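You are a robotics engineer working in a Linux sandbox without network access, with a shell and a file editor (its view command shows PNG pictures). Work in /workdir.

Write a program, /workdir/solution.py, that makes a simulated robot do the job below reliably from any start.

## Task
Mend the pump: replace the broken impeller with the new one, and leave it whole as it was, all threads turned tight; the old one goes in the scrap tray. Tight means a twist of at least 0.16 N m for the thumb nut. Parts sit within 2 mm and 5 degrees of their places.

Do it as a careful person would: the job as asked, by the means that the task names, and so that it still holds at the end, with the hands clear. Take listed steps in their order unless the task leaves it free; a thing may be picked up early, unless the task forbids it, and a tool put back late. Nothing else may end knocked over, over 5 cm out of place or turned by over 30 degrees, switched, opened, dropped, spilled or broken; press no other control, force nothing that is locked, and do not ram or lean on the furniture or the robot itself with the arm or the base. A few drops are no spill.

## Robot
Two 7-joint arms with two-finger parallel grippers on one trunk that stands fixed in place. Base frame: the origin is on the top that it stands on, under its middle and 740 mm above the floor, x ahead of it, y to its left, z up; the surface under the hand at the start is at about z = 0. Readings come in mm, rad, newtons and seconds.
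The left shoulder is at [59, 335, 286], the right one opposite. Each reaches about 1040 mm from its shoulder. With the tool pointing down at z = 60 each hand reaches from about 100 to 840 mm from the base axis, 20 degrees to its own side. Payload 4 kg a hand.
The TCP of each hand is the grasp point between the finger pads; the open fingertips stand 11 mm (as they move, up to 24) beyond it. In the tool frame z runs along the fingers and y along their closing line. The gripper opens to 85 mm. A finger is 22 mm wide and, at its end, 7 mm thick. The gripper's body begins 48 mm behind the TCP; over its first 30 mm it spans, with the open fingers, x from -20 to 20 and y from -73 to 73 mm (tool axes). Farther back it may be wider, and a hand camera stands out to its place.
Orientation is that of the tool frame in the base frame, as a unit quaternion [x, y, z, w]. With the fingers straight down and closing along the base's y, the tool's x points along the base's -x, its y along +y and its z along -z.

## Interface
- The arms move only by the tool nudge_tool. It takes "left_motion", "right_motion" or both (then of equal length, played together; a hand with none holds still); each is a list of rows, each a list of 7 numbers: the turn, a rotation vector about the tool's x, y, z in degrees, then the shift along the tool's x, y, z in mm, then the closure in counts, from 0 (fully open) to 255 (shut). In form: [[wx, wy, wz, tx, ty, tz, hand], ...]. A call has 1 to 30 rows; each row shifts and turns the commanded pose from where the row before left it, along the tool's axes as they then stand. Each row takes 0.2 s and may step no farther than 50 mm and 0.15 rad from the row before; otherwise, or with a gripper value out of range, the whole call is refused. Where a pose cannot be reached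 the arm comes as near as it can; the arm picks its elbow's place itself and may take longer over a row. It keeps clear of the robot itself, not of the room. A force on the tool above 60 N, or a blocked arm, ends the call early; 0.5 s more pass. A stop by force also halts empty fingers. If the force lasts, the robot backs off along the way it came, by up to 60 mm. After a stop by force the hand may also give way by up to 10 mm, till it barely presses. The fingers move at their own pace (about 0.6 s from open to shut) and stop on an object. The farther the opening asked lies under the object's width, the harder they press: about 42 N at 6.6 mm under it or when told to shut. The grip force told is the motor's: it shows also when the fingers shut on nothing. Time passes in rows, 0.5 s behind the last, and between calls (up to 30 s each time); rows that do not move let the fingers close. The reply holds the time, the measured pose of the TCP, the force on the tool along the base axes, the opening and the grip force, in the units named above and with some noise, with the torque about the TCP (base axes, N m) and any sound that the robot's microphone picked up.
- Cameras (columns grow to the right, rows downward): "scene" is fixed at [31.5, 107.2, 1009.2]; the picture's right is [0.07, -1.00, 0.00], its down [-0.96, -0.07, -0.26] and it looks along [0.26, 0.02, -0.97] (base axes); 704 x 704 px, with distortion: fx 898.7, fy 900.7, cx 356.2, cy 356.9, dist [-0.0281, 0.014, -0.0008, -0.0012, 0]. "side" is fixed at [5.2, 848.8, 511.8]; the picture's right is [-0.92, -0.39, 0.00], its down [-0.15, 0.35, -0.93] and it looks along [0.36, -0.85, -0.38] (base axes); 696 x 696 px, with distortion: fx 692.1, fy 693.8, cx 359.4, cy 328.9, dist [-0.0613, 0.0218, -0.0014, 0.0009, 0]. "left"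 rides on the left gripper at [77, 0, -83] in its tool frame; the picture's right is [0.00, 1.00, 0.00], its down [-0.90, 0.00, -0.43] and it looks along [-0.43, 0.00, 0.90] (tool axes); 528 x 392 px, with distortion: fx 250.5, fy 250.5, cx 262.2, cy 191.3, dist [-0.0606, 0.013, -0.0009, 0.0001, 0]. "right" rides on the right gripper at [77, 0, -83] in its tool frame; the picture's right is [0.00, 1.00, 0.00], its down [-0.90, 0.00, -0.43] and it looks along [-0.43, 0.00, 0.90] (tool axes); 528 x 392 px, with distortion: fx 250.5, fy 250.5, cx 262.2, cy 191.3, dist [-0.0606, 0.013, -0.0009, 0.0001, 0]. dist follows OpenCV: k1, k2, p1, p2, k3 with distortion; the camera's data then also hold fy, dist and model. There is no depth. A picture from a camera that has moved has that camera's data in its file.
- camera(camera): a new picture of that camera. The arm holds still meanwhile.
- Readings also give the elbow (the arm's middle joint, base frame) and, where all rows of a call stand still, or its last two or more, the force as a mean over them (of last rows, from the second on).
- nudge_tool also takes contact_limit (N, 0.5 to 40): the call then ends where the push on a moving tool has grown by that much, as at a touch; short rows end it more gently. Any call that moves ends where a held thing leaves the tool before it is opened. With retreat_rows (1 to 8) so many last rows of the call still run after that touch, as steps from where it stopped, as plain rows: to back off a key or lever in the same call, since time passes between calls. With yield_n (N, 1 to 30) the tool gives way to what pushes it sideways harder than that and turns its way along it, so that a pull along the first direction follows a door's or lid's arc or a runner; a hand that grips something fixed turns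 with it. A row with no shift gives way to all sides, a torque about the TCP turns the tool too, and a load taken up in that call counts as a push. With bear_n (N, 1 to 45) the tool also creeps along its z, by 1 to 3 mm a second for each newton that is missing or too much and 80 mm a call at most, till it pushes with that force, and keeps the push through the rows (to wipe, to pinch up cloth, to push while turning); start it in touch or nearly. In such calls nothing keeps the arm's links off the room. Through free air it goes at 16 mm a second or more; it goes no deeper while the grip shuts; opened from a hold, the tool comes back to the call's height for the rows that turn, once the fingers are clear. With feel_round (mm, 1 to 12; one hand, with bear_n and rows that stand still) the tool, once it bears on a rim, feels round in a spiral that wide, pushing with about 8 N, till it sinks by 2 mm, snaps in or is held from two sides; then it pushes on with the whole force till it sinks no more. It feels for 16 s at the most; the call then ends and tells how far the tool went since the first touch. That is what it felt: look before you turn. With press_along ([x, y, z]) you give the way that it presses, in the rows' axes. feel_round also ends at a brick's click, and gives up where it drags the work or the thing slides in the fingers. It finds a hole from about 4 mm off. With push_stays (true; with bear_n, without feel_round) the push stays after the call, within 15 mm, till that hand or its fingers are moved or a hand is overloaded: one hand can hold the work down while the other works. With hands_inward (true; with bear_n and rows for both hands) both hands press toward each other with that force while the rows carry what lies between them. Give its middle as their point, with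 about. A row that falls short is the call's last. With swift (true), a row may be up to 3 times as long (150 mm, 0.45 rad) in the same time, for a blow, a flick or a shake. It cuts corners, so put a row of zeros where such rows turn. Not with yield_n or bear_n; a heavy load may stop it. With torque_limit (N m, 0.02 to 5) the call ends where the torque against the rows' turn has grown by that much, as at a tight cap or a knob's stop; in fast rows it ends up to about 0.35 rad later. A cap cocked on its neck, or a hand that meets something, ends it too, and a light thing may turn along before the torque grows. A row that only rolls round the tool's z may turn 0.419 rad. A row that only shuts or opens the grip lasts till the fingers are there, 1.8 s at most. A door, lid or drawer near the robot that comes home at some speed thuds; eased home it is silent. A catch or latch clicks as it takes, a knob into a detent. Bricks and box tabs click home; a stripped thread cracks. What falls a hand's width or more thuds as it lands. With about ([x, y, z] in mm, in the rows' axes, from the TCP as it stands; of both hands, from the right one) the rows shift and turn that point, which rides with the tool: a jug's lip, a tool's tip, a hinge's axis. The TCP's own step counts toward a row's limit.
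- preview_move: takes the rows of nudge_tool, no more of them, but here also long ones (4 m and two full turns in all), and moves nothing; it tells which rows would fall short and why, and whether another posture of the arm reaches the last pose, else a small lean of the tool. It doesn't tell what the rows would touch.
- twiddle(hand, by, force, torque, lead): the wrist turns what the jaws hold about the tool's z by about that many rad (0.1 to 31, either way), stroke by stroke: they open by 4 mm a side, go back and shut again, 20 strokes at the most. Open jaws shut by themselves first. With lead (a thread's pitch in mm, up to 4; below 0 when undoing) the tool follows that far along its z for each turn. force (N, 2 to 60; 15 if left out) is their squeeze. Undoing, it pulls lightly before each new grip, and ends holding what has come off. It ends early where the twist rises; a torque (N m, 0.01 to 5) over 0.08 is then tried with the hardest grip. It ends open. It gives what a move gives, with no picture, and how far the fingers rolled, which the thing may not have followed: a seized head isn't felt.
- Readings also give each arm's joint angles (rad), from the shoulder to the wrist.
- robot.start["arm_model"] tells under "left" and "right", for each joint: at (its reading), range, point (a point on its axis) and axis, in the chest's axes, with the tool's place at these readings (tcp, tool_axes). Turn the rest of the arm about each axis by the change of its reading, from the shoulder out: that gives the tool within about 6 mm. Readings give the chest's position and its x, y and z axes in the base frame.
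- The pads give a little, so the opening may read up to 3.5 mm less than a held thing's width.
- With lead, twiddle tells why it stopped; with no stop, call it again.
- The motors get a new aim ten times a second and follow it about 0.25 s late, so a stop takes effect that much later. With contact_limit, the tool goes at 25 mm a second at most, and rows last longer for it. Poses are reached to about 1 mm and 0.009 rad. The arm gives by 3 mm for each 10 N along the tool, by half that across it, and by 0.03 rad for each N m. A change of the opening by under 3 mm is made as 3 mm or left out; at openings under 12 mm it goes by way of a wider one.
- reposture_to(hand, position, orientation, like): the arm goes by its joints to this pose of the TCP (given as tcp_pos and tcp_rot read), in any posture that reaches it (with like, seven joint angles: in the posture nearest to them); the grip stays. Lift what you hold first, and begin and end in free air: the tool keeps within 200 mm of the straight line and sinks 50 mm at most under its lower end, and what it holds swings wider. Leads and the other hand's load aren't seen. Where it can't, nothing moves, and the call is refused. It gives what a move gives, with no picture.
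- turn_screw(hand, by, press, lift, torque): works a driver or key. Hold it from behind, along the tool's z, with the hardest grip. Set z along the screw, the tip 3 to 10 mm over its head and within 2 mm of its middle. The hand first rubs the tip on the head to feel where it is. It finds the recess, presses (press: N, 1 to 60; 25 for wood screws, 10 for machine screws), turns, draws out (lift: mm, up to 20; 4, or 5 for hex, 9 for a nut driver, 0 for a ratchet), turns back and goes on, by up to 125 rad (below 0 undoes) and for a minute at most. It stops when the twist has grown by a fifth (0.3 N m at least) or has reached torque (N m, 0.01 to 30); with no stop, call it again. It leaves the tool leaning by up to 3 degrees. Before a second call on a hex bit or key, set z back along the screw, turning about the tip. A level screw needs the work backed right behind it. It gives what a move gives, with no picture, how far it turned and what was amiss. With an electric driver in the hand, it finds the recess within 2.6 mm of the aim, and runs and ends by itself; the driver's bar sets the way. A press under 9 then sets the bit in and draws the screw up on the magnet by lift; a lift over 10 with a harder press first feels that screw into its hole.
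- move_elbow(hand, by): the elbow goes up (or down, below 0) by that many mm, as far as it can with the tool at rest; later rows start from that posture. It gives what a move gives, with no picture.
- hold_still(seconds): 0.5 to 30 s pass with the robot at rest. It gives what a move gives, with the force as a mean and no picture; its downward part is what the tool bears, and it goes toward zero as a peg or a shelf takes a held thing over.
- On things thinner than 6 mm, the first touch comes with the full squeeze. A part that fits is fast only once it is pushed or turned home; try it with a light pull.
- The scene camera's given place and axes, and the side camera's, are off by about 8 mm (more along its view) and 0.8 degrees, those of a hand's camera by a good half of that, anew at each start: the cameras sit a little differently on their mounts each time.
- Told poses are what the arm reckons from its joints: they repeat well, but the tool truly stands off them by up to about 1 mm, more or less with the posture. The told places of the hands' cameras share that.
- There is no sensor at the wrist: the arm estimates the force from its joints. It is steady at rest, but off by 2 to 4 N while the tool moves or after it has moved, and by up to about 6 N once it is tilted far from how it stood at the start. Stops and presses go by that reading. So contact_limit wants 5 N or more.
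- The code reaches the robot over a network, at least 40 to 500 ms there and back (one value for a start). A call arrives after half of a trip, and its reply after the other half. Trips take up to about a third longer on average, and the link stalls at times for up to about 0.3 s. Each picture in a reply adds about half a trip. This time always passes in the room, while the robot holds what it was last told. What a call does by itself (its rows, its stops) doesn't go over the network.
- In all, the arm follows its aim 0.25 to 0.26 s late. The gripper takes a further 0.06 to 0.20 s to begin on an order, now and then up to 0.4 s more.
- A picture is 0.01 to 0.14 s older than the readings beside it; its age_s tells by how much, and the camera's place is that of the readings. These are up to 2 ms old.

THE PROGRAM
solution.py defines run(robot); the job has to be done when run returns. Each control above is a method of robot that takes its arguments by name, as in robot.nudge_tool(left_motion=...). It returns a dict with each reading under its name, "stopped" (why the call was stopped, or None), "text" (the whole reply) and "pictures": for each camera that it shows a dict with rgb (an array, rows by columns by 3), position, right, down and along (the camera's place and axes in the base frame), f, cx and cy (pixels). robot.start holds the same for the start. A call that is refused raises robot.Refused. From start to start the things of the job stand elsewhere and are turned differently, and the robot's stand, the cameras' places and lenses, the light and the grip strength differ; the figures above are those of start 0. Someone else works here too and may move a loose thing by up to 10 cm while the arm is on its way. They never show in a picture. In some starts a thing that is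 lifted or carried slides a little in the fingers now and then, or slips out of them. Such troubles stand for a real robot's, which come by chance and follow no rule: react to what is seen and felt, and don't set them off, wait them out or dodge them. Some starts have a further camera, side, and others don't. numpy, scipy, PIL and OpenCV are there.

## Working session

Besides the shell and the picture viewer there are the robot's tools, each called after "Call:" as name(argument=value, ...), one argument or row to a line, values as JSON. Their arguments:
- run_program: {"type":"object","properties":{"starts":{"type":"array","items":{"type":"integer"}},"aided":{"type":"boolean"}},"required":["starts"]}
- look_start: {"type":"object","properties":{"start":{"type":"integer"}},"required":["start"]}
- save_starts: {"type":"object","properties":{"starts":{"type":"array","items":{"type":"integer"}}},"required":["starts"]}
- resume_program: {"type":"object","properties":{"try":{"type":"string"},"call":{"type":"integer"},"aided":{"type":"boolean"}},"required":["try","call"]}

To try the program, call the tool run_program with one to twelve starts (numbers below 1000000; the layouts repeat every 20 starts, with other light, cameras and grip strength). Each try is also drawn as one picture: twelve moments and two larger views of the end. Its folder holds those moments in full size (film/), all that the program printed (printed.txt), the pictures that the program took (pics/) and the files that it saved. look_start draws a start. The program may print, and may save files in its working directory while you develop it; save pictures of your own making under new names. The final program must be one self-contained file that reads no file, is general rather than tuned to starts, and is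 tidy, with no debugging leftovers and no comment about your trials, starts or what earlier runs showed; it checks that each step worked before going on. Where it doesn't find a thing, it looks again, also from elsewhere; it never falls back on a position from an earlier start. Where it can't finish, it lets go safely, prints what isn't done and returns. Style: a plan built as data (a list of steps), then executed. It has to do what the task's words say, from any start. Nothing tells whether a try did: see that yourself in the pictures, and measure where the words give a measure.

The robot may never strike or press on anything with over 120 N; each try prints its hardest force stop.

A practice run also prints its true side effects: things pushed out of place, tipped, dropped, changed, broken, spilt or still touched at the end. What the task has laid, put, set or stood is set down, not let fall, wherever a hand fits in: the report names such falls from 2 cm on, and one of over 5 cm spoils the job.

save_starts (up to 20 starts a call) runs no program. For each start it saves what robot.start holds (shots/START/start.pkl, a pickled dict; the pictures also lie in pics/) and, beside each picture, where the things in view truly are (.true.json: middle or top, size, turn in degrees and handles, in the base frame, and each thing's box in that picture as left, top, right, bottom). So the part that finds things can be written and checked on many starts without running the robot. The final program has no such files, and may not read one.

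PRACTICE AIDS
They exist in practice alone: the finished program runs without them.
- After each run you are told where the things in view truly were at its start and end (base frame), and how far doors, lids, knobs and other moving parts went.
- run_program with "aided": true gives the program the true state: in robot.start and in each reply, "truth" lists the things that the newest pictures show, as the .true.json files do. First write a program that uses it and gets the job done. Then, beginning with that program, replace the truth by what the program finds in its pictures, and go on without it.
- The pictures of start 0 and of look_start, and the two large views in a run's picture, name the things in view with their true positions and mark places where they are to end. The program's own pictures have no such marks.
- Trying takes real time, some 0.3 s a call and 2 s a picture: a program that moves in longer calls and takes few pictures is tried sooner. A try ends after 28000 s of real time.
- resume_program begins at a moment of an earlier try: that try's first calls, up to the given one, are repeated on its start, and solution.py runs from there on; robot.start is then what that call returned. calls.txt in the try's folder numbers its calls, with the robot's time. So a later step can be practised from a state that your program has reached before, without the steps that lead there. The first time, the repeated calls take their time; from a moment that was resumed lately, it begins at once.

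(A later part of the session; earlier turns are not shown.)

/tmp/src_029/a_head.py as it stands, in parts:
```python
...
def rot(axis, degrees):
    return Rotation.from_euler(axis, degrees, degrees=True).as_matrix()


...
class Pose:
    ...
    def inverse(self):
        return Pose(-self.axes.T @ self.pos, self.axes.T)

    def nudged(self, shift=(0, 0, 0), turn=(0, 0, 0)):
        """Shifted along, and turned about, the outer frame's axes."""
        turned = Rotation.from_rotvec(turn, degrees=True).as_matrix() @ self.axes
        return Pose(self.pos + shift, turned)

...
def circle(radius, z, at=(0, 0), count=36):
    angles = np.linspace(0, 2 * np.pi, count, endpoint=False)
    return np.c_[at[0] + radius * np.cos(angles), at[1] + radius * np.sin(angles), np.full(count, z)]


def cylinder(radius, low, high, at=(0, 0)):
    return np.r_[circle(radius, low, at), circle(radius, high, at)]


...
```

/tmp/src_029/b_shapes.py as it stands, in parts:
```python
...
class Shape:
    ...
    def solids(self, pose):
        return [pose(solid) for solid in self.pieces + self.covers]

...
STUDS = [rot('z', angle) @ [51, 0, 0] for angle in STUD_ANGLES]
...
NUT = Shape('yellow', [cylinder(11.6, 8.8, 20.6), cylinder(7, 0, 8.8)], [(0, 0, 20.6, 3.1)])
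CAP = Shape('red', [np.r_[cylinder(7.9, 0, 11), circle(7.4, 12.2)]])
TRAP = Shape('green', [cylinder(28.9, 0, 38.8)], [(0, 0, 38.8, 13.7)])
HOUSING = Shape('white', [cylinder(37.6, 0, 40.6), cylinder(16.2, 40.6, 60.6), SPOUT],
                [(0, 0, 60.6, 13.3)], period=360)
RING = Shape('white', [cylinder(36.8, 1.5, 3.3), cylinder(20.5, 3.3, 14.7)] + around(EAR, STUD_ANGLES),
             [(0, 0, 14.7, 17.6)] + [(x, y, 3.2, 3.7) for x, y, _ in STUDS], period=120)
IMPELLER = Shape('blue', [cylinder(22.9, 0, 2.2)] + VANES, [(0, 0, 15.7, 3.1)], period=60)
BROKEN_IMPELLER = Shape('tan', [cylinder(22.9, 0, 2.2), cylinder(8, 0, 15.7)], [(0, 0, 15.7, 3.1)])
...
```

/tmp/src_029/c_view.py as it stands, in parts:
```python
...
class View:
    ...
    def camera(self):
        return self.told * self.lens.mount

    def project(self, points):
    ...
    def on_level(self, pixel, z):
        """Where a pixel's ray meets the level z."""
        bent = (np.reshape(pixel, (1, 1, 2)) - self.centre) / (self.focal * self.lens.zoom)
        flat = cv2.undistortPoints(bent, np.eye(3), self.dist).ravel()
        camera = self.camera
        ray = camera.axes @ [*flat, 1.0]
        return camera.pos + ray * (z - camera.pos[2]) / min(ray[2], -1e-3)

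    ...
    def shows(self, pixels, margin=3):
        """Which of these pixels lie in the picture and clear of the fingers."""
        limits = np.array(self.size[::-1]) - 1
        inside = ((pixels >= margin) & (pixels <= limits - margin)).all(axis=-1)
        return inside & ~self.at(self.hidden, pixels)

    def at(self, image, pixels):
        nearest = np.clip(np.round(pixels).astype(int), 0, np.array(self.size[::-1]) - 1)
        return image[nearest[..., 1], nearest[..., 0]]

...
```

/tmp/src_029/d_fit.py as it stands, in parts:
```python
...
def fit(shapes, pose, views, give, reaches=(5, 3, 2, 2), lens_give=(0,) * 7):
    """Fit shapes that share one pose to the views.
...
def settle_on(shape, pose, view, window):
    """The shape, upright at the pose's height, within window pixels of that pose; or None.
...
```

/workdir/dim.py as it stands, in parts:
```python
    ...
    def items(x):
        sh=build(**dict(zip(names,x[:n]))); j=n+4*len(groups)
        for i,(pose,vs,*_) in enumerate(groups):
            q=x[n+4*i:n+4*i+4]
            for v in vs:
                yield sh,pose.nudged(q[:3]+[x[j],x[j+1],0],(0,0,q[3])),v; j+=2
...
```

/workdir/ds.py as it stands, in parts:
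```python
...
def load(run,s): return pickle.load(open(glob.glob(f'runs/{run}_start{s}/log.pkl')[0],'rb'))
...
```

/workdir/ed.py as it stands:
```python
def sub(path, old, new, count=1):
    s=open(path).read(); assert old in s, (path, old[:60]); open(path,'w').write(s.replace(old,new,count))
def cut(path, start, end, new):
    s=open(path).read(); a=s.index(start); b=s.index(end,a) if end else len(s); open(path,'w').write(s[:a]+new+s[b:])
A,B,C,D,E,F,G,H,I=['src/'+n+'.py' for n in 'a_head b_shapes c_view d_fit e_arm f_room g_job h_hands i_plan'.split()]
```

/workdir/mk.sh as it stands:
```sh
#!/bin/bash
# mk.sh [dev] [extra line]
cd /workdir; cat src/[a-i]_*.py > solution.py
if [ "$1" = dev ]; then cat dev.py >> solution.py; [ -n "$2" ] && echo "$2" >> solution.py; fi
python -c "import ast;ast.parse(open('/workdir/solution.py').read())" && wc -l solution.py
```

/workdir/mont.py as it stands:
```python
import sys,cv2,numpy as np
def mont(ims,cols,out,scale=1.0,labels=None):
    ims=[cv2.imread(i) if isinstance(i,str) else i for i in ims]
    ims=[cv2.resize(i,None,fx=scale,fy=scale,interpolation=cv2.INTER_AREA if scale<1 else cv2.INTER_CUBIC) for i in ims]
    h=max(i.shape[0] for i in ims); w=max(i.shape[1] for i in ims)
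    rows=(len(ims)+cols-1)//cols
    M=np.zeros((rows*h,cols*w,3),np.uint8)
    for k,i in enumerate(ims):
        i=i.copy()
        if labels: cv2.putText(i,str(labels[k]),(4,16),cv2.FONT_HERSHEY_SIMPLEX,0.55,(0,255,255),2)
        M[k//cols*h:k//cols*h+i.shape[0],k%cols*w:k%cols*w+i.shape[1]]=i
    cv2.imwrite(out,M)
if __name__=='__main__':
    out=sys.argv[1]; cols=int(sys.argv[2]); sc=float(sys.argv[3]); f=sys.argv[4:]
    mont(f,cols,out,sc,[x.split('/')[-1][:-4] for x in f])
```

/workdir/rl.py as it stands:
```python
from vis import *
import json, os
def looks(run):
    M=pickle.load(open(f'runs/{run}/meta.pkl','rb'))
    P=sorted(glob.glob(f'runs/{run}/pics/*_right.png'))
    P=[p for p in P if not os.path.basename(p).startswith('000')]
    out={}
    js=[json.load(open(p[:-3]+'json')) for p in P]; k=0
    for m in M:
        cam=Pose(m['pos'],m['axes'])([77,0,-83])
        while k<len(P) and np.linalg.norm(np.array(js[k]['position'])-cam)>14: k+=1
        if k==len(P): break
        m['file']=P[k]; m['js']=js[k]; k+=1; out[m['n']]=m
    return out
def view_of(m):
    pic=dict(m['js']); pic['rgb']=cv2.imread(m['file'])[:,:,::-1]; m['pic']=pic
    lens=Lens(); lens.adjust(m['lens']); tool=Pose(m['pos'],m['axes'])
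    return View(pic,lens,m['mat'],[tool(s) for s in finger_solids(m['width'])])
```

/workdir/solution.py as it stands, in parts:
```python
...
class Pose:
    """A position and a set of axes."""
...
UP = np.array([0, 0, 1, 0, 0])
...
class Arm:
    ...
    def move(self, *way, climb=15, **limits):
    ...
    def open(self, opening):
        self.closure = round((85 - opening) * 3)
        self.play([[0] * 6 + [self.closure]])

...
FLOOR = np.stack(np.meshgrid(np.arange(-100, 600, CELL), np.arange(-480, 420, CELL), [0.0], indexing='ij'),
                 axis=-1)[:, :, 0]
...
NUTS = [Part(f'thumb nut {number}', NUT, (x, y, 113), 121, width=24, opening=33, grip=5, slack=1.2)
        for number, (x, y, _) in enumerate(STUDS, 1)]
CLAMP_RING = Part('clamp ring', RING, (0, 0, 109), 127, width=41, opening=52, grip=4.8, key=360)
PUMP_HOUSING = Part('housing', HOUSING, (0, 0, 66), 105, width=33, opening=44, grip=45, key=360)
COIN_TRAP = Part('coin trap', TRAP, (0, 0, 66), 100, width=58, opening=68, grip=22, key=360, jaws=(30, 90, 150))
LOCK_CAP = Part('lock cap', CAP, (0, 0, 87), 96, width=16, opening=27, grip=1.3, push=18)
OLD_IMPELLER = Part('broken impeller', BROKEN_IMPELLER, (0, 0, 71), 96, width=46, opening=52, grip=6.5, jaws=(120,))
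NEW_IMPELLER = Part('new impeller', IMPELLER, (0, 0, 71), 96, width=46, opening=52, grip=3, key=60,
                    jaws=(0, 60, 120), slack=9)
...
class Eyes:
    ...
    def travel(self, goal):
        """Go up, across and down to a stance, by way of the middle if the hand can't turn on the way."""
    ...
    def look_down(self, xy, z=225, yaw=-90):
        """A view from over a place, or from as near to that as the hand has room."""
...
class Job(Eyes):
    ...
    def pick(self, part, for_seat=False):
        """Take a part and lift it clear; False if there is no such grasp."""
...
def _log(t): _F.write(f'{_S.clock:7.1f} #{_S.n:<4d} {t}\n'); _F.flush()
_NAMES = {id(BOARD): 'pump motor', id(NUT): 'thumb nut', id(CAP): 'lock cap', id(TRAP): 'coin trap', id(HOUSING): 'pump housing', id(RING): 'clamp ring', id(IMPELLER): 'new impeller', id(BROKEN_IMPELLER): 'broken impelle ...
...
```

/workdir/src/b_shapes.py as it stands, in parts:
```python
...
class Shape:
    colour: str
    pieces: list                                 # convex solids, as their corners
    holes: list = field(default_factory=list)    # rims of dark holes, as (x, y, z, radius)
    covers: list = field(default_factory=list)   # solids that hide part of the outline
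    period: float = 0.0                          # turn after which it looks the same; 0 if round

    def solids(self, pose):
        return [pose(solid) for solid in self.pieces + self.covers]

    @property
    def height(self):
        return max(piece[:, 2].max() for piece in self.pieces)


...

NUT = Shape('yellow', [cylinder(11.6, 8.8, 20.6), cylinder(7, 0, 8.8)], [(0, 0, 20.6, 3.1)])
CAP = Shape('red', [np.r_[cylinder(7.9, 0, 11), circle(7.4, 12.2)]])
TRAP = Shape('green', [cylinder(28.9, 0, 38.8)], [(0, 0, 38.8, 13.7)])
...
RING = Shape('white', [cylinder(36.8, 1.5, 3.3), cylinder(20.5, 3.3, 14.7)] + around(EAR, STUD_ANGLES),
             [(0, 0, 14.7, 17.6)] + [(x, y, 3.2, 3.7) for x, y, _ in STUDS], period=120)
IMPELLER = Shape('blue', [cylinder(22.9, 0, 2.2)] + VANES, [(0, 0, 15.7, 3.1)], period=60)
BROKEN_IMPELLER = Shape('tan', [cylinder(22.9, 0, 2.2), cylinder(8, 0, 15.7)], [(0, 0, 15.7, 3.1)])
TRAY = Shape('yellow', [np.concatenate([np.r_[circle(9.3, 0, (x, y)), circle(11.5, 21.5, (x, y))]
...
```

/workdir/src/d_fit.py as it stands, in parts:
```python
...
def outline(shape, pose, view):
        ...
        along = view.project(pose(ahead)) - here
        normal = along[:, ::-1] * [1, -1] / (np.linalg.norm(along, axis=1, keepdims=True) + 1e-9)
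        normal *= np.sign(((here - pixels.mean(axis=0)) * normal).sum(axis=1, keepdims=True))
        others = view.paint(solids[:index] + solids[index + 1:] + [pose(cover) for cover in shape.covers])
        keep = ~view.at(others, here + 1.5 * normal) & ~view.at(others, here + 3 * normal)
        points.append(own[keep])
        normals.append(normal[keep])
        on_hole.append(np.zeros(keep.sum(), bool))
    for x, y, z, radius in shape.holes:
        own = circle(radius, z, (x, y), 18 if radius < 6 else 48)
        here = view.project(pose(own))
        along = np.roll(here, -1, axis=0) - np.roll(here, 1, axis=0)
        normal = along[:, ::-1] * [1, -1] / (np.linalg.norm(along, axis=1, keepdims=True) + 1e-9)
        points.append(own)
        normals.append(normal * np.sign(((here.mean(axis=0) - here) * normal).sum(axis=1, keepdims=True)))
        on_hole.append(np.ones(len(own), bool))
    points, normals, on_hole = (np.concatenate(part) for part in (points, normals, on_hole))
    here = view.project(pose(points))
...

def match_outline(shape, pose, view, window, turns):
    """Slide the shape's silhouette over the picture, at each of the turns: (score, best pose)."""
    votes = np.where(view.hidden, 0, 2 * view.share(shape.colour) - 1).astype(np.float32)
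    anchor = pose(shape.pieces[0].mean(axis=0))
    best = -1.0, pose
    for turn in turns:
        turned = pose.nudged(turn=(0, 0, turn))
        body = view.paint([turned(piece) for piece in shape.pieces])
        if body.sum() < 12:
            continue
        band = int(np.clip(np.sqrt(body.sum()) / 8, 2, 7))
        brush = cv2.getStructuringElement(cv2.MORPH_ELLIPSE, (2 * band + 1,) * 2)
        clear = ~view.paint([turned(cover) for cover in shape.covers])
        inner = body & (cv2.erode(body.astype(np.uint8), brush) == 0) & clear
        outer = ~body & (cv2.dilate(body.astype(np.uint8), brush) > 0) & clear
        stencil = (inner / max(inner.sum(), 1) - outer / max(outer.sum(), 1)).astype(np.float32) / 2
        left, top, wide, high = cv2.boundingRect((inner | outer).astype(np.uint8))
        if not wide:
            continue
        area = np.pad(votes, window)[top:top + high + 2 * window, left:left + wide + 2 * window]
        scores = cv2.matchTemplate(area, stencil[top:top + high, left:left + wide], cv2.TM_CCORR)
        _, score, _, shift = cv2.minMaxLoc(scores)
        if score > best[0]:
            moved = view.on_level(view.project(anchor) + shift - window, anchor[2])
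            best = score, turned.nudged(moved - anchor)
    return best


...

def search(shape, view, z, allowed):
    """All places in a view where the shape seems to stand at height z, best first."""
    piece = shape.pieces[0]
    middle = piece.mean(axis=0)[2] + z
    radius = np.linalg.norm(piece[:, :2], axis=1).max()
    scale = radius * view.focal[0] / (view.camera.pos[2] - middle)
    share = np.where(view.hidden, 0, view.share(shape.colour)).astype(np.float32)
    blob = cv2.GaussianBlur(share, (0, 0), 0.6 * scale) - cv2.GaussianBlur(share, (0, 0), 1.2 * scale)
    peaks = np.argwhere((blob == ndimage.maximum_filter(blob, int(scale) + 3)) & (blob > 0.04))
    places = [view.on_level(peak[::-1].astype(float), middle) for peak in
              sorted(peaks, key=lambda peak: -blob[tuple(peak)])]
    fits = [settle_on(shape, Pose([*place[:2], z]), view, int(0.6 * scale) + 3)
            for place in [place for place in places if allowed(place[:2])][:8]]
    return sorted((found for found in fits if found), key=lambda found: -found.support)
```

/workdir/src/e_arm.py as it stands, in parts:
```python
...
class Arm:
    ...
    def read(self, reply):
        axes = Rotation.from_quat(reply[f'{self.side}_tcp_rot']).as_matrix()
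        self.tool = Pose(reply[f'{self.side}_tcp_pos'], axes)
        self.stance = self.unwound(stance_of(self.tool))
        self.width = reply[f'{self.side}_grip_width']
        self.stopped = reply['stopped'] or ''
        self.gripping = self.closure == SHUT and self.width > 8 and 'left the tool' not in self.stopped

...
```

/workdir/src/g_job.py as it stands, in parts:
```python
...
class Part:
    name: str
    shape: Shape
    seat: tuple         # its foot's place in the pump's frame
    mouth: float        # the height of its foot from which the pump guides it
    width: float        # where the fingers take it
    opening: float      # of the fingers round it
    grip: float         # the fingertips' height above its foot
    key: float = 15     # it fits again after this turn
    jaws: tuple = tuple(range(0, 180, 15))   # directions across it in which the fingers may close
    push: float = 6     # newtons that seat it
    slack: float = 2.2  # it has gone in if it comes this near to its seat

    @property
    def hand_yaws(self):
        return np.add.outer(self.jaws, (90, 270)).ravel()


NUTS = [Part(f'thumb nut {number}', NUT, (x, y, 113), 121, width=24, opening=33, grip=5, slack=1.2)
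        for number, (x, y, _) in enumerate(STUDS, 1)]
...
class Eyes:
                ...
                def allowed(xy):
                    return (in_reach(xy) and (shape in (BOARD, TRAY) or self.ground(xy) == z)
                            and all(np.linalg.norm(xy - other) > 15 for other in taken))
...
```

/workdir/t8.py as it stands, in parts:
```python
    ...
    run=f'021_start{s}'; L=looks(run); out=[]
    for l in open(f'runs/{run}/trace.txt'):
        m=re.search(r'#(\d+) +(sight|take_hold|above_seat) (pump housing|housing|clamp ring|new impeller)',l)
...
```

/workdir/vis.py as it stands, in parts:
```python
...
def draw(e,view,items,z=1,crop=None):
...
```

Call:
run_program(
  starts=[11],
  aided=true,
)

```text
start 11: the program ran to its end; ended at 74 s after 23 calls; force stops 0; side effects: none; picture: runs/030_start11/film.png
truly, at the start (base frame, mm): pump motor middle [367.0, -189.0, 61.0], turned -90.0 degrees; new impeller middle [116.0, -210.0, 8.0], turned -139.0 degrees; coin trap middle [367.0, -189.0, 86.0], turned -90.0 degrees; pump housing middle [367.0, -206.0, 97.0], turned -90.0 degrees; clamp ring middle [367.0, -178.0, 116.0], turned -90.0 degrees; lock cap middle [367.0, -189.0, 94.0], turned -90.0 degrees; thumb nut middle [411.0, -215.0, 123.0], turned -90.0 degrees; thumb nut middle [367.0, -138.0, 123.0], turned -90.0 degrees; thumb nut middle [323.0, -215.0, 123.0], turned -90.0 degrees; broken impeller middle [367.0, -189.0, 79.0], turned -90.0 degrees; scrap tray top [146.0, -77.0, 4.0], turned -138.0 degrees; pump leaflet middle [589.0, 90.0, 133.0], turned -90.0 degrees; wheel disc middle [290.0, -445.0, 16.0], turned 14.0 degrees; pointer post middle [450.0, -580.0, 30.0], turned 0.0 degrees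; wheel stand middle [531.0, -460.0, 50.0], turned 0.0 degrees; pointer middle [325.0, -580.0, 5.0], turned 6.0 degrees
truly, at the end (base frame, mm): pump motor middle [367.0, -189.0, 61.0], turned -90.0 degrees; new impeller middle [116.0, -210.0, 8.0], turned -139.0 degrees; coin trap middle [367.0, -189.0, 86.0], turned -90.0 degrees; pump housing middle [367.0, -206.0, 97.0], turned -90.0 degrees; clamp ring middle [367.0, -178.0, 116.0], turned -90.0 degrees; lock cap middle [367.0, -189.0, 94.0], turned -90.0 degrees; thumb nut middle [411.0, -215.0, 123.0], turned -90.0 degrees; thumb nut middle [367.0, -138.0, 123.0], turned -90.0 degrees; thumb nut middle [323.0, -215.0, 123.0], turned -90.0 degrees; broken impeller middle [367.0, -189.0, 79.0], turned -90.0 degrees; scrap tray top [146.0, -77.0, 4.0], turned -138.0 degrees; auger middle [230.0, 590.0, 79.0], turned -70.0 degrees; fountain base middle [338.0, 440.0, 40.0], turned -90.0 degrees; wheel disc middle [290.0, -445.0, 16.0], turned 14.0 degrees; auger nut middle [215.0, 520.0, 12.0], turned -90.0 degrees; drying stand middle [230.0, 590.0, 12.0], turned -90.0 degrees
The pump is mended.
robot 73 s, real 31 s, cpu 1, calls 23, pictures 5
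```

```bash
cd /workdir && cut -c1-330 runs/030_start11/trace.txt; ls runs/030_start11/pics; python mont.py v/h1.png 3 0.6 runs/030_start11/pics/*scene.png
```

```text
    0.0 #0    == move the arms to where they work
   22.7 #3    == exp
   22.7 #3    start: R [ 379.6 -149.7  400.   -90.    -0. ] q=[ 0.3  0.1 -0.2  1.4  0.   1.6  1. ] el=[ 115.1 -318.1  703. ] | L [272.5 438.4 410.4 359.9   0. ] q=[ 0.9 -0.4  0.8  1.7  0.3  1.7  3.1] el=[-35.9 470.9 671.1] FL=[1.7 1.1 0.6] FR=[ 0.9 -1.3 -0.1]
   30.5 #4    left reposture: R [ 379.6 -149.7  400.   -90.    -0. ] q=[ 0.3  0.1 -0.2  1.4  0.   1.6  1. ] el=[ 115.1 -318.1  703. ] | L [268.9 440.1 410.4 150.    0.1] q=[-1.7 -0.3 -0.8  1.7 -0.2  1.7  1.4] el=[ 76.1 196.  685.1] FL=[-0.5  0.3 -0.1] FR=[ 1.  -1.2  0.1]
   38.0 #7    [np.float64(386.21674575204355), np.float64(-123.20121100436461), np.float64(410.0), -75, -90]: R [ 386.3 -123.7  409.8  -75.2  -90.1] q=[-0.4  0.5 -0.2  1.9 -1.2  1.8  2.5] el=[ 260.  -413.   647.1] | L [268.9 440.  410.4 150.    0.2] q=[-1.7 -0.3 -0.8  1.7 -0.2  1.7  1.4] el=[ 75.9 195.9 683.7] FL=[-0.3  0.2  0. 
   41.6 #8    [np.float64(341.1771432346219), np.float64(44.88887394336024), np.float64(410.0), 105, -90]: R [ 386.3 -123.7  409.8  -75.2  -90.1] q=[-0.4  0.5 -0.2  1.9 -1.2  1.8  2.5] el=[ 260.  -413.   647.1] | L [341.5  44.9 408.9 105.1 -89.9] q=[-0.9  0.4 -1.   2.5 -1.8  1.2  2.8] el=[142.  448.1 680.9] FL=[-0.1 -1.6  0.5] F
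   43.6 #10   [np.float64(366.2775019399833), np.float64(-48.78694003325241), np.float64(410.0), 105, -90]: R [ 386.3 -123.7  409.8  -75.2  -90.1] q=[-0.4  0.5 -0.2  1.9 -1.2  1.8  2.5] el=[ 260.  -413.   647.1] | L [366.1 -48.8 409.7 105.  -90.1] q=[-0.4  0.4 -1.   2.4 -2.2  1.   3. ] el=[213.  409.9 670. ] FL=[-0.2  0.   2.7] 
   44.7 #11   [np.float64(373.6538447254052), np.float64(-76.31582608249086), np.float64(410.0), 105, -90]: R [ 386.3 -123.7  409.8  -75.2  -90.1] q=[-0.4  0.5 -0.2  1.9 -1.2  1.8  2.5] el=[ 260.  -413.   647.1] | L [373.2 -76.3 410.  104.9 -89.9] q=[-0.3  0.4 -0.9  2.4 -2.3  1.   3. ] el=[219.  379.9 671.9] FL=[-1.4 -0.1  2.5] 
   47.0 #13   [np.float64(341.1771432346219), np.float64(44.88887394336024), np.float64(410.0), 105, -90]: R [ 386.3 -123.7  409.8  -75.2  -90.1] q=[-0.4  0.5 -0.2  1.9 -1.2  1.8  2.5] el=[ 260.  -413.   647.1] | L [341.2  44.7 410.5 105.1 -89.6] q=[-0.8  0.3 -0.9  2.5 -1.8  1.2  2.8] el=[134.  419.9 690.1] FL=[ 1.2 -0.5  1.6] F
   55.8 #15   [np.float64(384.39992376674286), np.float64(-116.42073904691416), np.float64(433.019661109487), -255, 15]: R [ 384.5 -116.9  432.9 -254.8   15.4] q=[ 0.5  0.1  0.1  1.3 -0.3  1.6 -1.7] el=[ 113.8 -307.8  703.2] | L [341.2  44.7 410.5 105.1 -89.6] q=[-0.8  0.3 -0.9  2.5 -1.8  1.2  2.8] el=[136. 421. 690.] FL=[ 1.3 -
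   57.3 #16   [np.float64(366.2775019399833), np.float64(-48.78694003325241), np.float64(410.0), 105, -90]: R [ 384.5 -116.9  432.9 -254.8   15.4] q=[ 0.5  0.1  0.1  1.3 -0.3  1.6 -1.7] el=[ 114.  -307.1  702. ] | L [366.  -48.8 410.4 104.8 -90.2] q=[-0.4  0.4 -0.9  2.4 -2.2  1.   3. ] el=[208.1 400.8 673.9] FL=[1.1 0.2 1.7] FR=
   58.4 #17   [np.float64(373.6538447254052), np.float64(-76.31582608249086), np.float64(410.0), 105, -90]: R [ 384.5 -116.9  432.9 -254.8   15.4] q=[ 0.5  0.1  0.1  1.3 -0.3  1.6 -1.7] el=[ 114.9 -307.1  701.9] | L [373.8 -76.7 410.4 104.9 -90.3] q=[-0.2  0.4 -0.9  2.4 -2.3  1.   3. ] el=[221.  377.9 672. ] FL=[ 1.1 -0.6  2.7] 
   62.5 #19   [269, -440, 410, -200, 0]: R [ 268.7 -439.7  410.5 -200.3   -0.3] q=[ 0.2 -0.2  0.5  1.7  0.1  1.6 -0.1] el=[ -36.  -358.   695.1] | L [373.8 -76.7 410.4 104.9 -90.3] q=[-0.2  0.4 -0.9  2.4 -2.3  1.   3. ] el=[219.7 377.9 671.9] FL=[1.3 0.  2.8] FR=[ 0.5  0.4 -0.5]
   68.7 #20   [300, -150, 200, 105, 0]: R [ 268.7 -439.7  410.5 -200.3   -0.3] q=[ 0.2 -0.2  0.5  1.7  0.1  1.6 -0.1] el=[ -36.  -358.   695.1] | L [ 302.5 -149.5  199.   105.2    0.3] q=[ 0.9  0.7 -0.4  1.3  0.3  1.2 -0. ] el=[232.1 135.9 617.1] FL=[-0.2  0.8  0.3] FR=[ 0.7  0.5 -0.6]
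   73.3 #22   [269, 440, 410, 150, 0]: R [ 268.7 -439.7  410.5 -200.3   -0.3] q=[ 0.2 -0.2  0.5  1.7  0.1  1.6 -0.1] el=[ -36.  -358.   695.1] | L [267.7 441.9 408.3 150.1  -0.1] q=[-0.  -0.2  0.4  1.7  0.1  1.6  0.9] el=[-27. 334. 698.] FL=[1.5 1.  0.8] FR=[ 0.6  0.5 -0.6]
000_left.json
000_left.png
000_right.json
000_right.png
000_scene.json
000_scene.png
000_side.json
000_side.png
013_scene.json
013_scene.png
016_scene.json
016_scene.png
023_scene.json
023_scene.png
027_scene.json
027_scene.png
029_scene.json
029_scene.png
```

View /workdir/runs/030_start11/film.png

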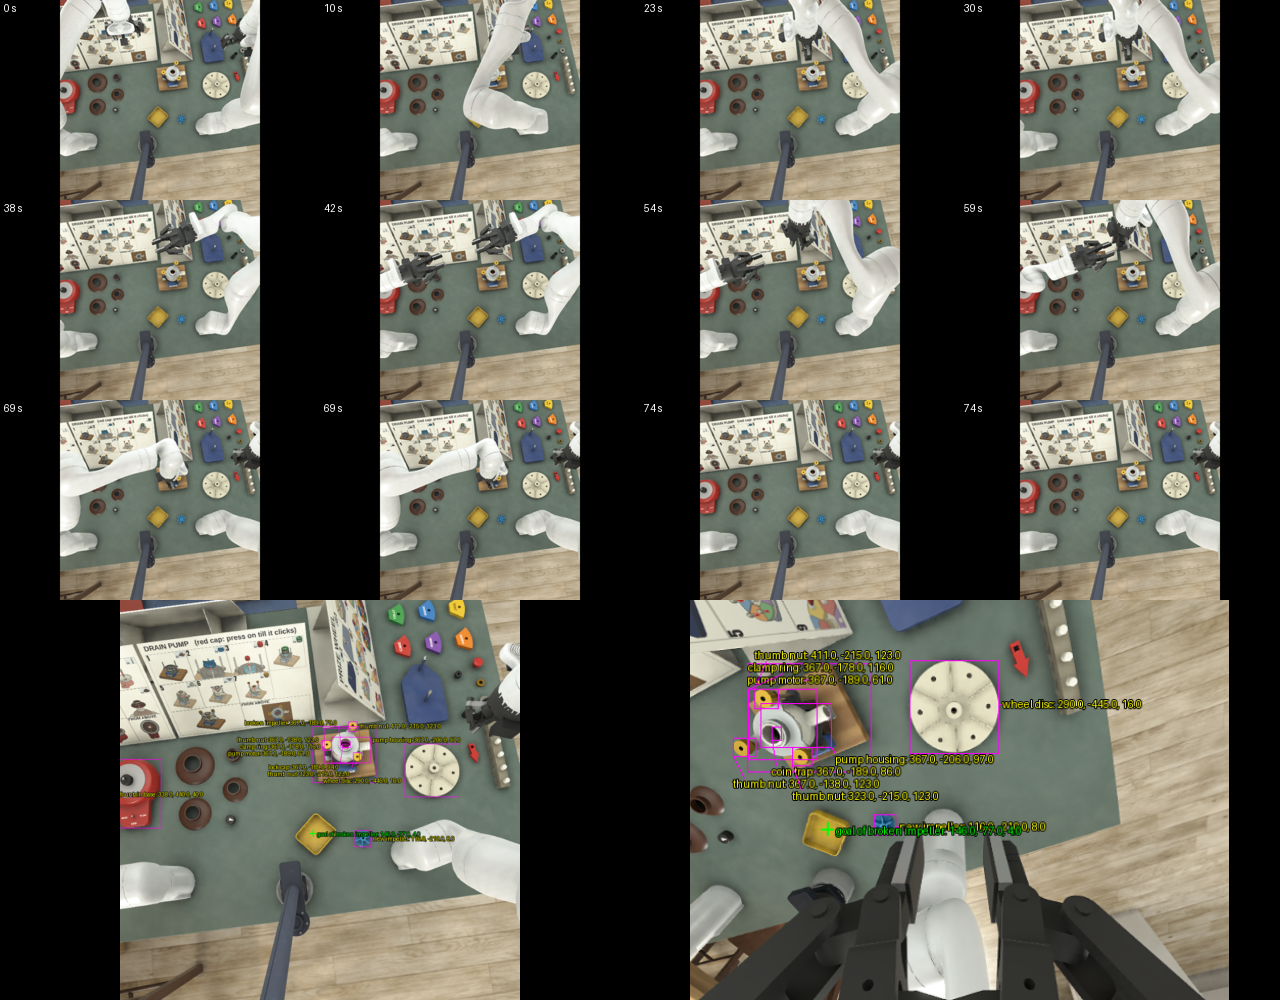

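```bash
cd /workdir && python - <<'E'
import pickle,numpy as np
d=pickle.load(open('runs/022_start116/state_0305.pkl','rb'))
print(d['pump'][0],d['tray'][0]); print({k:v[0].round() for k,v in d['loose'].items()})
s=pickle.load(open('shots/0/start.pkl','rb'))
for side in ('left','right'): print(side,np.round(s['arm_model'][side]['range'],2).tolist())
import cv2
b=np.unpackbits(d['bare'])[:280*360].reshape(280,360)
im=cv2.resize((b[::-1,::-1]*200).astype(np.uint8),None,fx=2,fy=2); cv2.imwrite('v/bare.png',im)
E
cat > e18.py <<'E'
import random
random.seed()
def _drop(j, part, lean):
    arm = j.arm
    if not j.pick(part): return
    old = j.loose[part]
    best = None
    room = j.room()
    P = FLOOR[::4, ::4].reshape(-1, 3); P = P[(P[:, 0] > 190) & (P[:, 0] < 400) & (P[:, 1] > -150) & (P[:, 1] < 200)]
    gap = room.gap(P[:, None], np.array([0.])); xy = P[(np.minimum(gap, 70) + 10 * np.random.rand(len(P))).argmax(), :2]
    yaw = -95 + random.uniform(-15, 15)
    j.travel([*xy, 230, yaw, 0])
    arm.move(np.r_[xy, 230 if lean < -90 else 170, yaw, lean], climb=25)
    j.held = None; arm.open(85); j.robot.hold_still(seconds=2)
    arm.move(np.r_[xy, 260, yaw, 0], climb=25)
    j.loose[part] = Pose([*xy, 0])
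    j.look_down(xy, 260)
    name = _NAMES[id(part.shape)]
    T = [t for t in _S.truth if t['name'] == name and 'centre' in t and all(np.linalg.norm(np.array(t['centre'][:2]) - q.xy) > 15 for p, q in j.loose.items() if p is not part)]
    if not T: return _log('lost')
    t = min(T, key=lambda t: np.linalg.norm(t['centre'][:2] - xy))
    _log(f"DROP {part.name} lean {lean} from {xy} -> {t}")
    c = np.array(t['centre'][:2], float); j.loose[part] = Pose([*c, 0])
    for y in (-30, -130, -230): j.look_down(c + np.random.uniform(-5, 5, 2), 100, y)
    j.travel(arm.stance + UP * 80)
PLAN = [('take off the lock cap', _drop, LOCK_CAP, -120)] + [(p.name, _drop, p, l) for p, l in ((OLD_IMPELLER, -120), (COIN_TRAP, -125), (NUTS[0], -120), (NUTS[1], -70), (NEW_IMPELLER, -120), (PUMP_HOUSING, -80), (CLAMP_RING, -115), (NUTS[2], -40))]
E
./mk.sh dev "RESUME='/workdir/runs/022_start116/state_0305.pkl'"; cat e18.py >> solution.py
```

```text
[308.13729661 -58.58219167   0.        ] [146.44300123  60.8051478    0.        ]
{'new impeller': array([ 316., -232.,    0.]), 'thumb nut 1': array([180., -70.,   0.]), 'thumb nut 2': array([300.,  69.,   0.]), 'thumb nut 3': array([181., -20.,   0.]), 'clamp ring': array([410.,  80.,   0.]), 'housing': array([240., 120.,  -0.]), 'coin trap': array([139., 160.,  -0.])}
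left [[-3.05, 3.05], [-2.2, 2.2], [-3.05, 3.05], [0.03, 2.53], [-3.05, 3.05], [-2.04, 2.04], [-3.05, 3.05]]
right [[-3.05, 3.05], [-2.2, 2.2], [-3.05, 3.05], [0.03, 2.53], [-3.05, 3.05], [-2.04, 2.04], [-3.05, 3.05]]
1439 solution.py
```

Call:
resume_program(
  try="022_start116",
  call=305,
  aided=true,
)

```text
start 116: the program ran to its end; ended at 1241 s after 275 calls; force stops 0; side effects: dp old was dropped, not set down; picture: runs/031_start116/film.png
truly, at the start (base frame, mm): pump motor middle [309.0, -59.0, 61.0], turned -84.0 degrees; new impeller middle [316.0, -232.0, 8.0], turned -31.0 degrees; coin trap middle [309.0, -59.0, 86.0], turned -84.0 degrees; pump housing middle [311.0, -75.0, 97.0], turned -84.0 degrees; clamp ring middle [308.0, -47.0, 116.0], turned -84.0 degrees; lock cap middle [309.0, -59.0, 94.0], turned -84.0 degrees; thumb nut middle [356.0, -80.0, 123.0], turned -84.0 degrees; thumb nut middle [304.0, -8.0, 123.0], turned -84.0 degrees; thumb nut middle [268.0, -88.0, 123.0], turned -84.0 degrees; broken impeller middle [309.0, -59.0, 79.0], turned -84.0 degrees; scrap tray top [147.0, 62.0, 4.0], turned -75.0 degrees; prize wheel leaflet middle [675.0, -187.0, 133.0], turned 0.0 degrees; pump leaflet middle [589.0, 140.0, 133.0], turned -90.0 degrees; crown middle [415.0, 190.0, 9.0], turned -90.0 degrees; wheel stand middle [531.0, -410.0, 50.0], turned 0.0 degrees; small tier middle [310.0, 195.0, 12.0], turned -90.0 degrees
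truly, at the end (base frame, mm): pump motor middle [309.0, -59.0, 61.0], turned -85.0 degrees; new impeller middle [205.0, -61.0, 8.0], turned -12.0 degrees; coin trap middle [334.0, 119.0, 29.0], turned -79.0 degrees; pump housing middle [247.0, 119.0, 25.0], turned -178.0 degrees; clamp ring middle [381.0, 45.0, 16.0], turned 93.0 degrees; lock cap middle [222.0, -32.0, 8.0], turned 20.0 degrees; thumb nut middle [276.0, 62.0, 11.0], turned -133.0 degrees; thumb nut middle [315.0, 289.0, 12.0], turned 118.0 degrees; broken impeller middle [220.0, -178.0, 8.0], turned -76.0 degrees; scrap tray top [147.0, 62.0, 4.0], turned -75.0 degrees; medium tier middle [253.0, 320.0, 13.0], turned -90.0 degrees; small tier middle [302.0, 207.0, 12.0], turned -94.0 degrees; large tier middle [400.0, 310.0, 13.0], turned -90.0 degrees; switch knob middle [220.0, 215.0, 9.0], turned -20.0 degrees; crown middle [420.0, 192.0, 9.0], turned -91.0 degrees; fountain base middle [338.0, 490.0, 40.0], turned -90.0 degrees
741 Could not take off the lock cap: the fingers are empty
The pump is mended.
robot 1241 s, real 258 s, cpu 13, calls 275, pictures 70
```

```bash
cd /workdir; grep -E "DROP|TROUBLE|lost|== " runs/031_start116/trace.txt | cut -c1-330; cat > t9.py <<'E'
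from rl import *
import sys
from mont import mont
L=looks(sys.argv[1]); T=open(f'runs/{sys.argv[1]}/trace.txt').read().split('\n')
ims=[];lab=[]
for l in T:
    if 'DROP' in l:
        n=int(l.split()[1][1:]); t=eval(l.split('-> ')[1]); ks=[k for k in L if k>n][:3]
        for k in ks:
            m=L[k]; v=view_of(m); c=v.project(np.array(t['centre'],float)); r=int(max(t['size'])*.9+14) if 'size' in t else 60
            im=cv2.imread(m['file']); im=cv2.getRectSubPix(im,(2*r,2*r),tuple(map(float,c)))
            ims.append(cv2.resize(im,(200,200),interpolation=cv2.INTER_CUBIC)); lab.append(f"{k} t{t['tilt']:.0f}")
mont(ims,6,'v/d1.png',1.0,lab)
E
python t9.py 031_start116
```

```text
  717.3 #0    == take off the lock cap
  741.1 #15   ** TROUBLE the fingers are empty [play < move < _drop]
  741.1 #15   == get the hand free
  743.3 #17   == take off the lock cap
  782.2 #41   DROP lock cap lean -120 from [ 200. -140.] -> {'name': 'lock cap', 'centre': [222.0, -32.0, 8.0], 'size': [16.0, 16.0, 13.0], 'yaw': 20.0, 'tilt': 90, 'foot_top_z': [0.0, 17.0]}
  801.2 #49   == broken impeller
  837.0 #72   DROP broken impeller lean -120 from [ 200. -140.] -> {'name': 'broken impeller', 'centre': [201.0, -138.0, 8.0], 'size': [46.0, 46.0, 16.0], 'yaw': -122.0, 'tilt': 0, 'foot_top_z': [0.0, 16.0]}
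  856.2 #79   == coin trap
  894.5 #101  DROP coin trap lean -125 from [370. 150.] -> {'name': 'coin trap', 'centre': [329.0, 131.0, 29.0], 'size': [58.0, 58.0, 39.0], 'yaw': -32.0, 'tilt': 90, 'foot_top_z': [-8.0, 66.0]}
  913.5 #108  == thumb nut 1
  949.3 #130  DROP thumb nut 1 lean -120 from [200. -80.] -> {'name': 'thumb nut', 'centre': [161.0, -189.0, 11.0], 'size': [24.0, 24.0, 21.0], 'yaw': 115.0, 'tilt': 180, 'foot_top_z': [0.0, 21.0]}
  963.3 #137  == thumb nut 2
  997.9 #156  DROP thumb nut 2 lean -70 from [300.  70.] -> {'name': 'thumb nut', 'centre': [276.0, 62.0, 11.0], 'size': [24.0, 24.0, 21.0], 'yaw': -133.0, 'tilt': 180, 'foot_top_z': [0.0, 21.0]}
 1017.2 #163  == new impeller
 1051.0 #185  DROP new impeller lean -120 from [200. -80.] -> {'name': 'new impeller', 'centre': [205.0, -61.0, 8.0], 'size': [46.0, 46.0, 16.0], 'yaw': -12.0, 'tilt': 0, 'foot_top_z': [0.0, 16.0]}
 1069.4 #192  == housing
 1107.1 #214  DROP housing lean -80 from [240. 120.] -> {'name': 'pump housing', 'centre': [246.0, 121.0, 24.0], 'size': [108.0, 75.0, 61.0], 'yaw': -177.0, 'tilt': 138, 'foot_top_z': [-42.0, 91.0]}
 1126.1 #221  == clamp ring
 1166.2 #241  DROP clamp ring lean -115 from [390.  80.] -> {'name': 'clamp ring', 'centre': [380.0, 45.0, 16.0], 'size': [97.0, 108.0, 15.0], 'yaw': 89.0, 'tilt': 164, 'foot_top_z': [-11.0, 42.0]}
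 1187.2 #248  == thumb nut 3
 1221.7 #268  DROP thumb nut 3 lean -40 from [390. 150.] -> {'name': 'thumb nut', 'centre': [315.0, 289.0, 12.0], 'size': [24.0, 24.0, 21.0], 'yaw': 118.0, 'tilt': 90, 'foot_top_z': [-3.0, 27.0]}
```

View /workdir/v/d1.png

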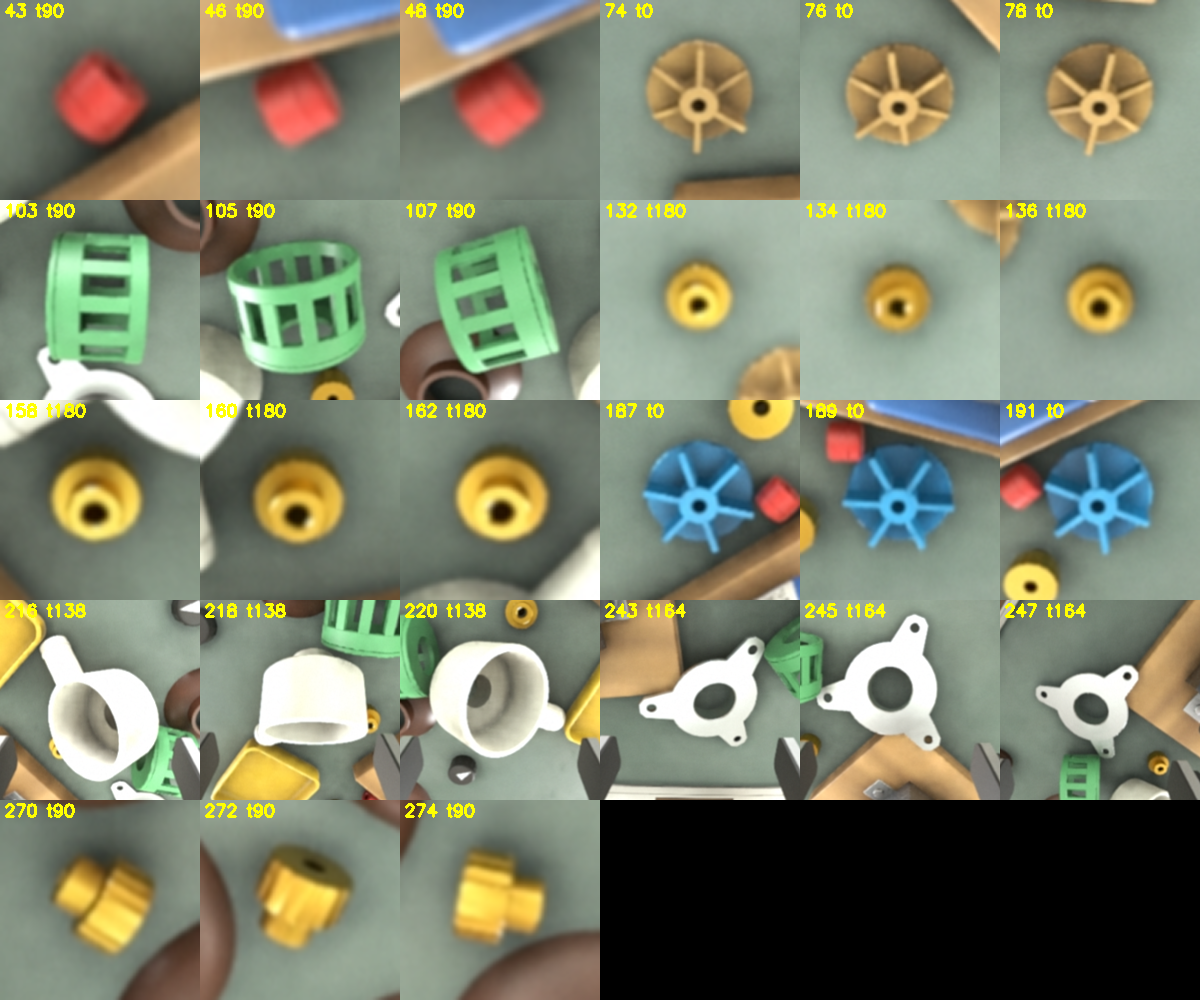

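```bash
cd /workdir && python - <<'E'
from ed import *
sub(B,"""    holes: list = field(default_factory=list)    # rims of dark holes, as (x, y, z, radius)
""","""    holes: list = field(default_factory=list)    # rims of dark holes, as (x, y, z, radius)
    foot_holes: list = field(default_factory=list)   # those that are seen from below
""")
sub(B,"""    @property
    def height(self):""","""    @property
    def middle(self):
        return self.pieces[0].mean(axis=0)

    @property
    def height(self):""")
sub(B,"[(0, 0, 20.6, 3.1)])","[(0, 0, 20.6, 3.1)], [(0, 0, 0, 3.1)])")
sub(B,"circle(7.4, 12.2)]])","circle(7.4, 12.2)]], foot_holes=[(0, 0, 0, 3.1)])")
sub(B,"for x, y, _ in STUDS], period=120)\nIMPELLER","for x, y, _ in STUDS],\n             [(0, 0, 1.5, 17.6)] + [(x, y, 1.5, 3.7) for x, y, _ in STUDS], period=120)\nIMPELLER")
sub(B,"[(0, 0, 15.7, 3.1)], period=60)","[(0, 0, 15.7, 3.1)], [(0, 0, 0, 3.1)], period=60)")
sub(B,"cylinder(8, 0, 15.7)], [(0, 0, 15.7, 3.1)])","cylinder(8, 0, 15.7)], [(0, 0, 15.7, 3.1)], [(0, 0, 0, 3.1)])")
sub(D,"""    for x, y, z, radius in shape.holes:
""","""    eye = pose.inverse()(view.camera.pos) - shape.middle
    facing = eye[2] / np.linalg.norm(eye)
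    for x, y, z, radius in shape.holes if facing > 0.25 else shape.foot_holes if facing < -0.25 else []:
""")
sub(D,"anchor = pose(shape.pieces[0].mean(axis=0))","anchor = pose(shape.middle)")
sub(D,"        turned = pose.nudged(turn=(0, 0, turn))\n","        turned = centred(shape, anchor, rot('z', turn) @ pose.axes)\n")
sub(D,"def match_outline(",'''def centred(shape, place, axes):
    """The pose in which a shape with these axes has its middle at a place."""
    return Pose(place - axes @ shape.middle, axes)


def match_outline(''')
cut(D,"def search(",None,'''def patches(shape, view, z):
    """How much each pixel is the middle of a patch of the shape's colour and size; and that size."""
    radius = np.linalg.norm(shape.pieces[0][:, :2], axis=1).max()
    scale = radius * view.focal[0] / (view.camera.pos[2] - z)
    share = np.where(view.hidden, 0, view.share(shape.colour)).astype(np.float32)
    return cv2.GaussianBlur(share, (0, 0), 0.6 * scale) - cv2.GaussianBlur(share, (0, 0), 1.2 * scale), scale


def search(shape, view, z, allowed):
    """All places in a view where the shape seems to stand at height z, best first."""
    middle = shape.middle[2] + z
    blob, scale = patches(shape, view, middle)
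    peaks = np.argwhere((blob == ndimage.maximum_filter(blob, int(scale) + 3)) & (blob > 0.04))
    places = [view.on_level(peak[::-1].astype(float), middle) for peak in
              sorted(peaks, key=lambda peak: -blob[tuple(peak)])]
    fits = [settle_on(shape, Pose([*place[:2], z]), view, int(0.6 * scale) + 3)
            for place in [place for place in places if allowed(place[:2])][:8]]
    return sorted((found for found in fits if found), key=lambda found: -found.support)


def likeliest_place(shape, views, floor):
    """Where above these floor points the views agree best on a patch like the shape: (vote, place)."""
    best = 0, None
    for z in range(8, 130, 6):
        places = floor + (0, 0, z)
        pixels = [view.project(places) for view in views]
        seen = np.array([view.shows(spots) for view, spots in zip(views, pixels)])
        votes = np.array([view.at(patches(shape, view, z)[0], spots) for view, spots in zip(views, pixels)])
        vote = (votes * seen).sum(axis=0) / (seen.sum(axis=0) + 1) * (seen.sum(axis=0) > 1)
        best = max(best, (vote.max(), places[vote.argmax()]), key=lambda option: option[0])
    return best


def fit_any_way(shape, place, views, guesses=()):
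    """The best fit of a shape with its middle near a place, whichever way it lies."""
    spins = np.arange(0, shape.period or 1, 15)
    ways = [*product([0], (0, 180), spins), *product(range(0, 360, 30), (45, 90, 135), spins[::3])]
    matches = []
    for way in ways:
        pose = centred(shape, place, Rotation.from_euler('ZYZ', way, degrees=True).as_matrix())
        scores, poses = zip(*(match_outline(shape, pose, view, 15, [0]) for view in views))
        matches.append((sum(scores), Pose(np.mean([found.pos for found in poses], axis=0), pose.axes)))
    matches.sort(key=lambda match: -match[0])
    give = (10, 10, 10, 10, 10, 10)
    fits = [fit([shape], pose, views, give, (8, 5, 3, 2)) for pose in [*guesses, *[pose for _, pose in matches[:38]]]]
    return max(fits, key=lambda found: found.count * found.support ** 2)


''')
E
cat > t10.py <<'E'
from rl import *
import sys,time
from mont import mont
SH={'thumb nut':NUT,'lock cap':CAP,'coin trap':TRAP,'pump housing':HOUSING,'clamp ring':RING,'new impeller':IMPELLER,'broken impeller':BROKEN_IMPELLER}
def cases(run):
    L=looks(run); T=open(f'runs/{run}/trace.txt').read().split('\n')
    for l in T:
        if 'DROP' in l:
            n=int(l.split()[1][1:]); t=eval(l.split('-> ')[1]); ks=[k for k in L if k>n][:3]
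            t=min((q for q in L[ks[-1]]['truth'] if q['name']==t['name'] and 'centre' in q),key=lambda q:np.linalg.norm(np.subtract(q['centre'],t['centre'])),default=t)
            yield n,t,[L[k] for k in ks]
def work(c):
    n,t,ms=c; shape=SH[t['name']]; views=[view_of(m) for m in ms]; t0=time.time()
    fl=FLOOR[::2,::2].reshape(-1,3); fl=fl[np.linalg.norm(fl[:,:2]-t['centre'][:2],axis=1)<45]
    vote,place=likeliest_place(shape,views,fl); t1=time.time()
    f=fit_any_way(shape,place,views); t2=time.time()
    u=f.pose.axes[:,2]; low=min(s[:,2].min() for s in shape.solids(f.pose))
    s=f"{n} {t['name']:16s} true {t['centre']} tilt {t['tilt']} | vote {vote:.2f} {place} | s={f.support:.2f} n={f.count} mid={f.pose([0,0,shape.height/2])} tilt={np.degrees(np.arccos(u[2])):.0f} low={low:.1f} {t1-t0:.1f}s {t2-t1:.1f}s"
    ims=[cv2.resize(draw(m,v,[(shape,f.pose)],3,(place,int(max(t['size'])*.8+14))),(200,200),interpolation=cv2.INTER_AREA) for m,v in zip(ms,views)]
    return s,ims
if __name__=='__main__':
    from multiprocessing import Pool
    C=[c for r in sys.argv[1:] for c in cases(r)]
    R=Pool(4).map(work,C,1)
    for s,_ in R: print(s)
    mont([i for _,x in R for i in x][:36],6,'v/d2.png')
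E
nproc; OMP_NUM_THREADS=1 python t10.py 031_start116
```

```text
2
41 lock cap         true [222.0, -32.0, 8.0] tilt 90 | vote 0.32 [220. -30.   8.] | s=0.86 n=111 mid=[221.85 -31.83   7.8 ] tilt=89 low=-0.2 1.4s 2.9s
72 broken impeller  true [201.0, -138.0, 8.0] tilt 0 | vote 0.25 [ 200. -140.    8.] | s=0.93 n=299 mid=[ 200.31 -138.26    8.02] tilt=0 low=0.1 4.2s 3.7s
101 coin trap        true [329.0, 131.0, 29.0] tilt 90 | vote 0.29 [330. 130.  20.] | s=0.84 n=368 mid=[328.26 131.04  28.18] tilt=90 low=-0.7 5.6s 3.9s
130 thumb nut        true [161.0, -189.0, 11.0] tilt 180 | vote 0.33 [ 160. -190.    8.] | s=0.87 n=144 mid=[ 160.39 -188.82    9.74] tilt=179 low=-0.7 1.1s 3.9s
156 thumb nut        true [276.0, 62.0, 11.0] tilt 180 | vote 0.32 [275.  60.   8.] | s=0.86 n=195 mid=[275.52  61.33   9.9 ] tilt=179 low=-0.5 2.2s 3.8s
185 new impeller     true [205.0, -61.0, 8.0] tilt 0 | vote 0.29 [205. -60.   8.] | s=0.90 n=349 mid=[204.79 -60.81   7.27] tilt=1 low=-0.4 4.5s 6.4s
214 pump housing     true [246.0, 121.0, 24.0] tilt 138 | vote 0.26 [255. 120.  32.] | s=0.93 n=628 mid=[260.05 121.37  32.31] tilt=138 low=-1.1 7.5s 7.1s
241 clamp ring       true [380.0, 45.0, 16.0] tilt 164 | vote 0.19 [380.  55.   8.] | s=0.95 n=908 mid=[379.82  56.47  13.9 ] tilt=163 low=0.9 6.3s 4.8s
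268 thumb nut        true [315.0, 289.0, 12.0] tilt 90 | vote 0.32 [315. 290.   8.] | s=0.88 n=166 mid=[314.8  289.48  11.8 ] tilt=86 low=0.1 2.2s 3.5s
```

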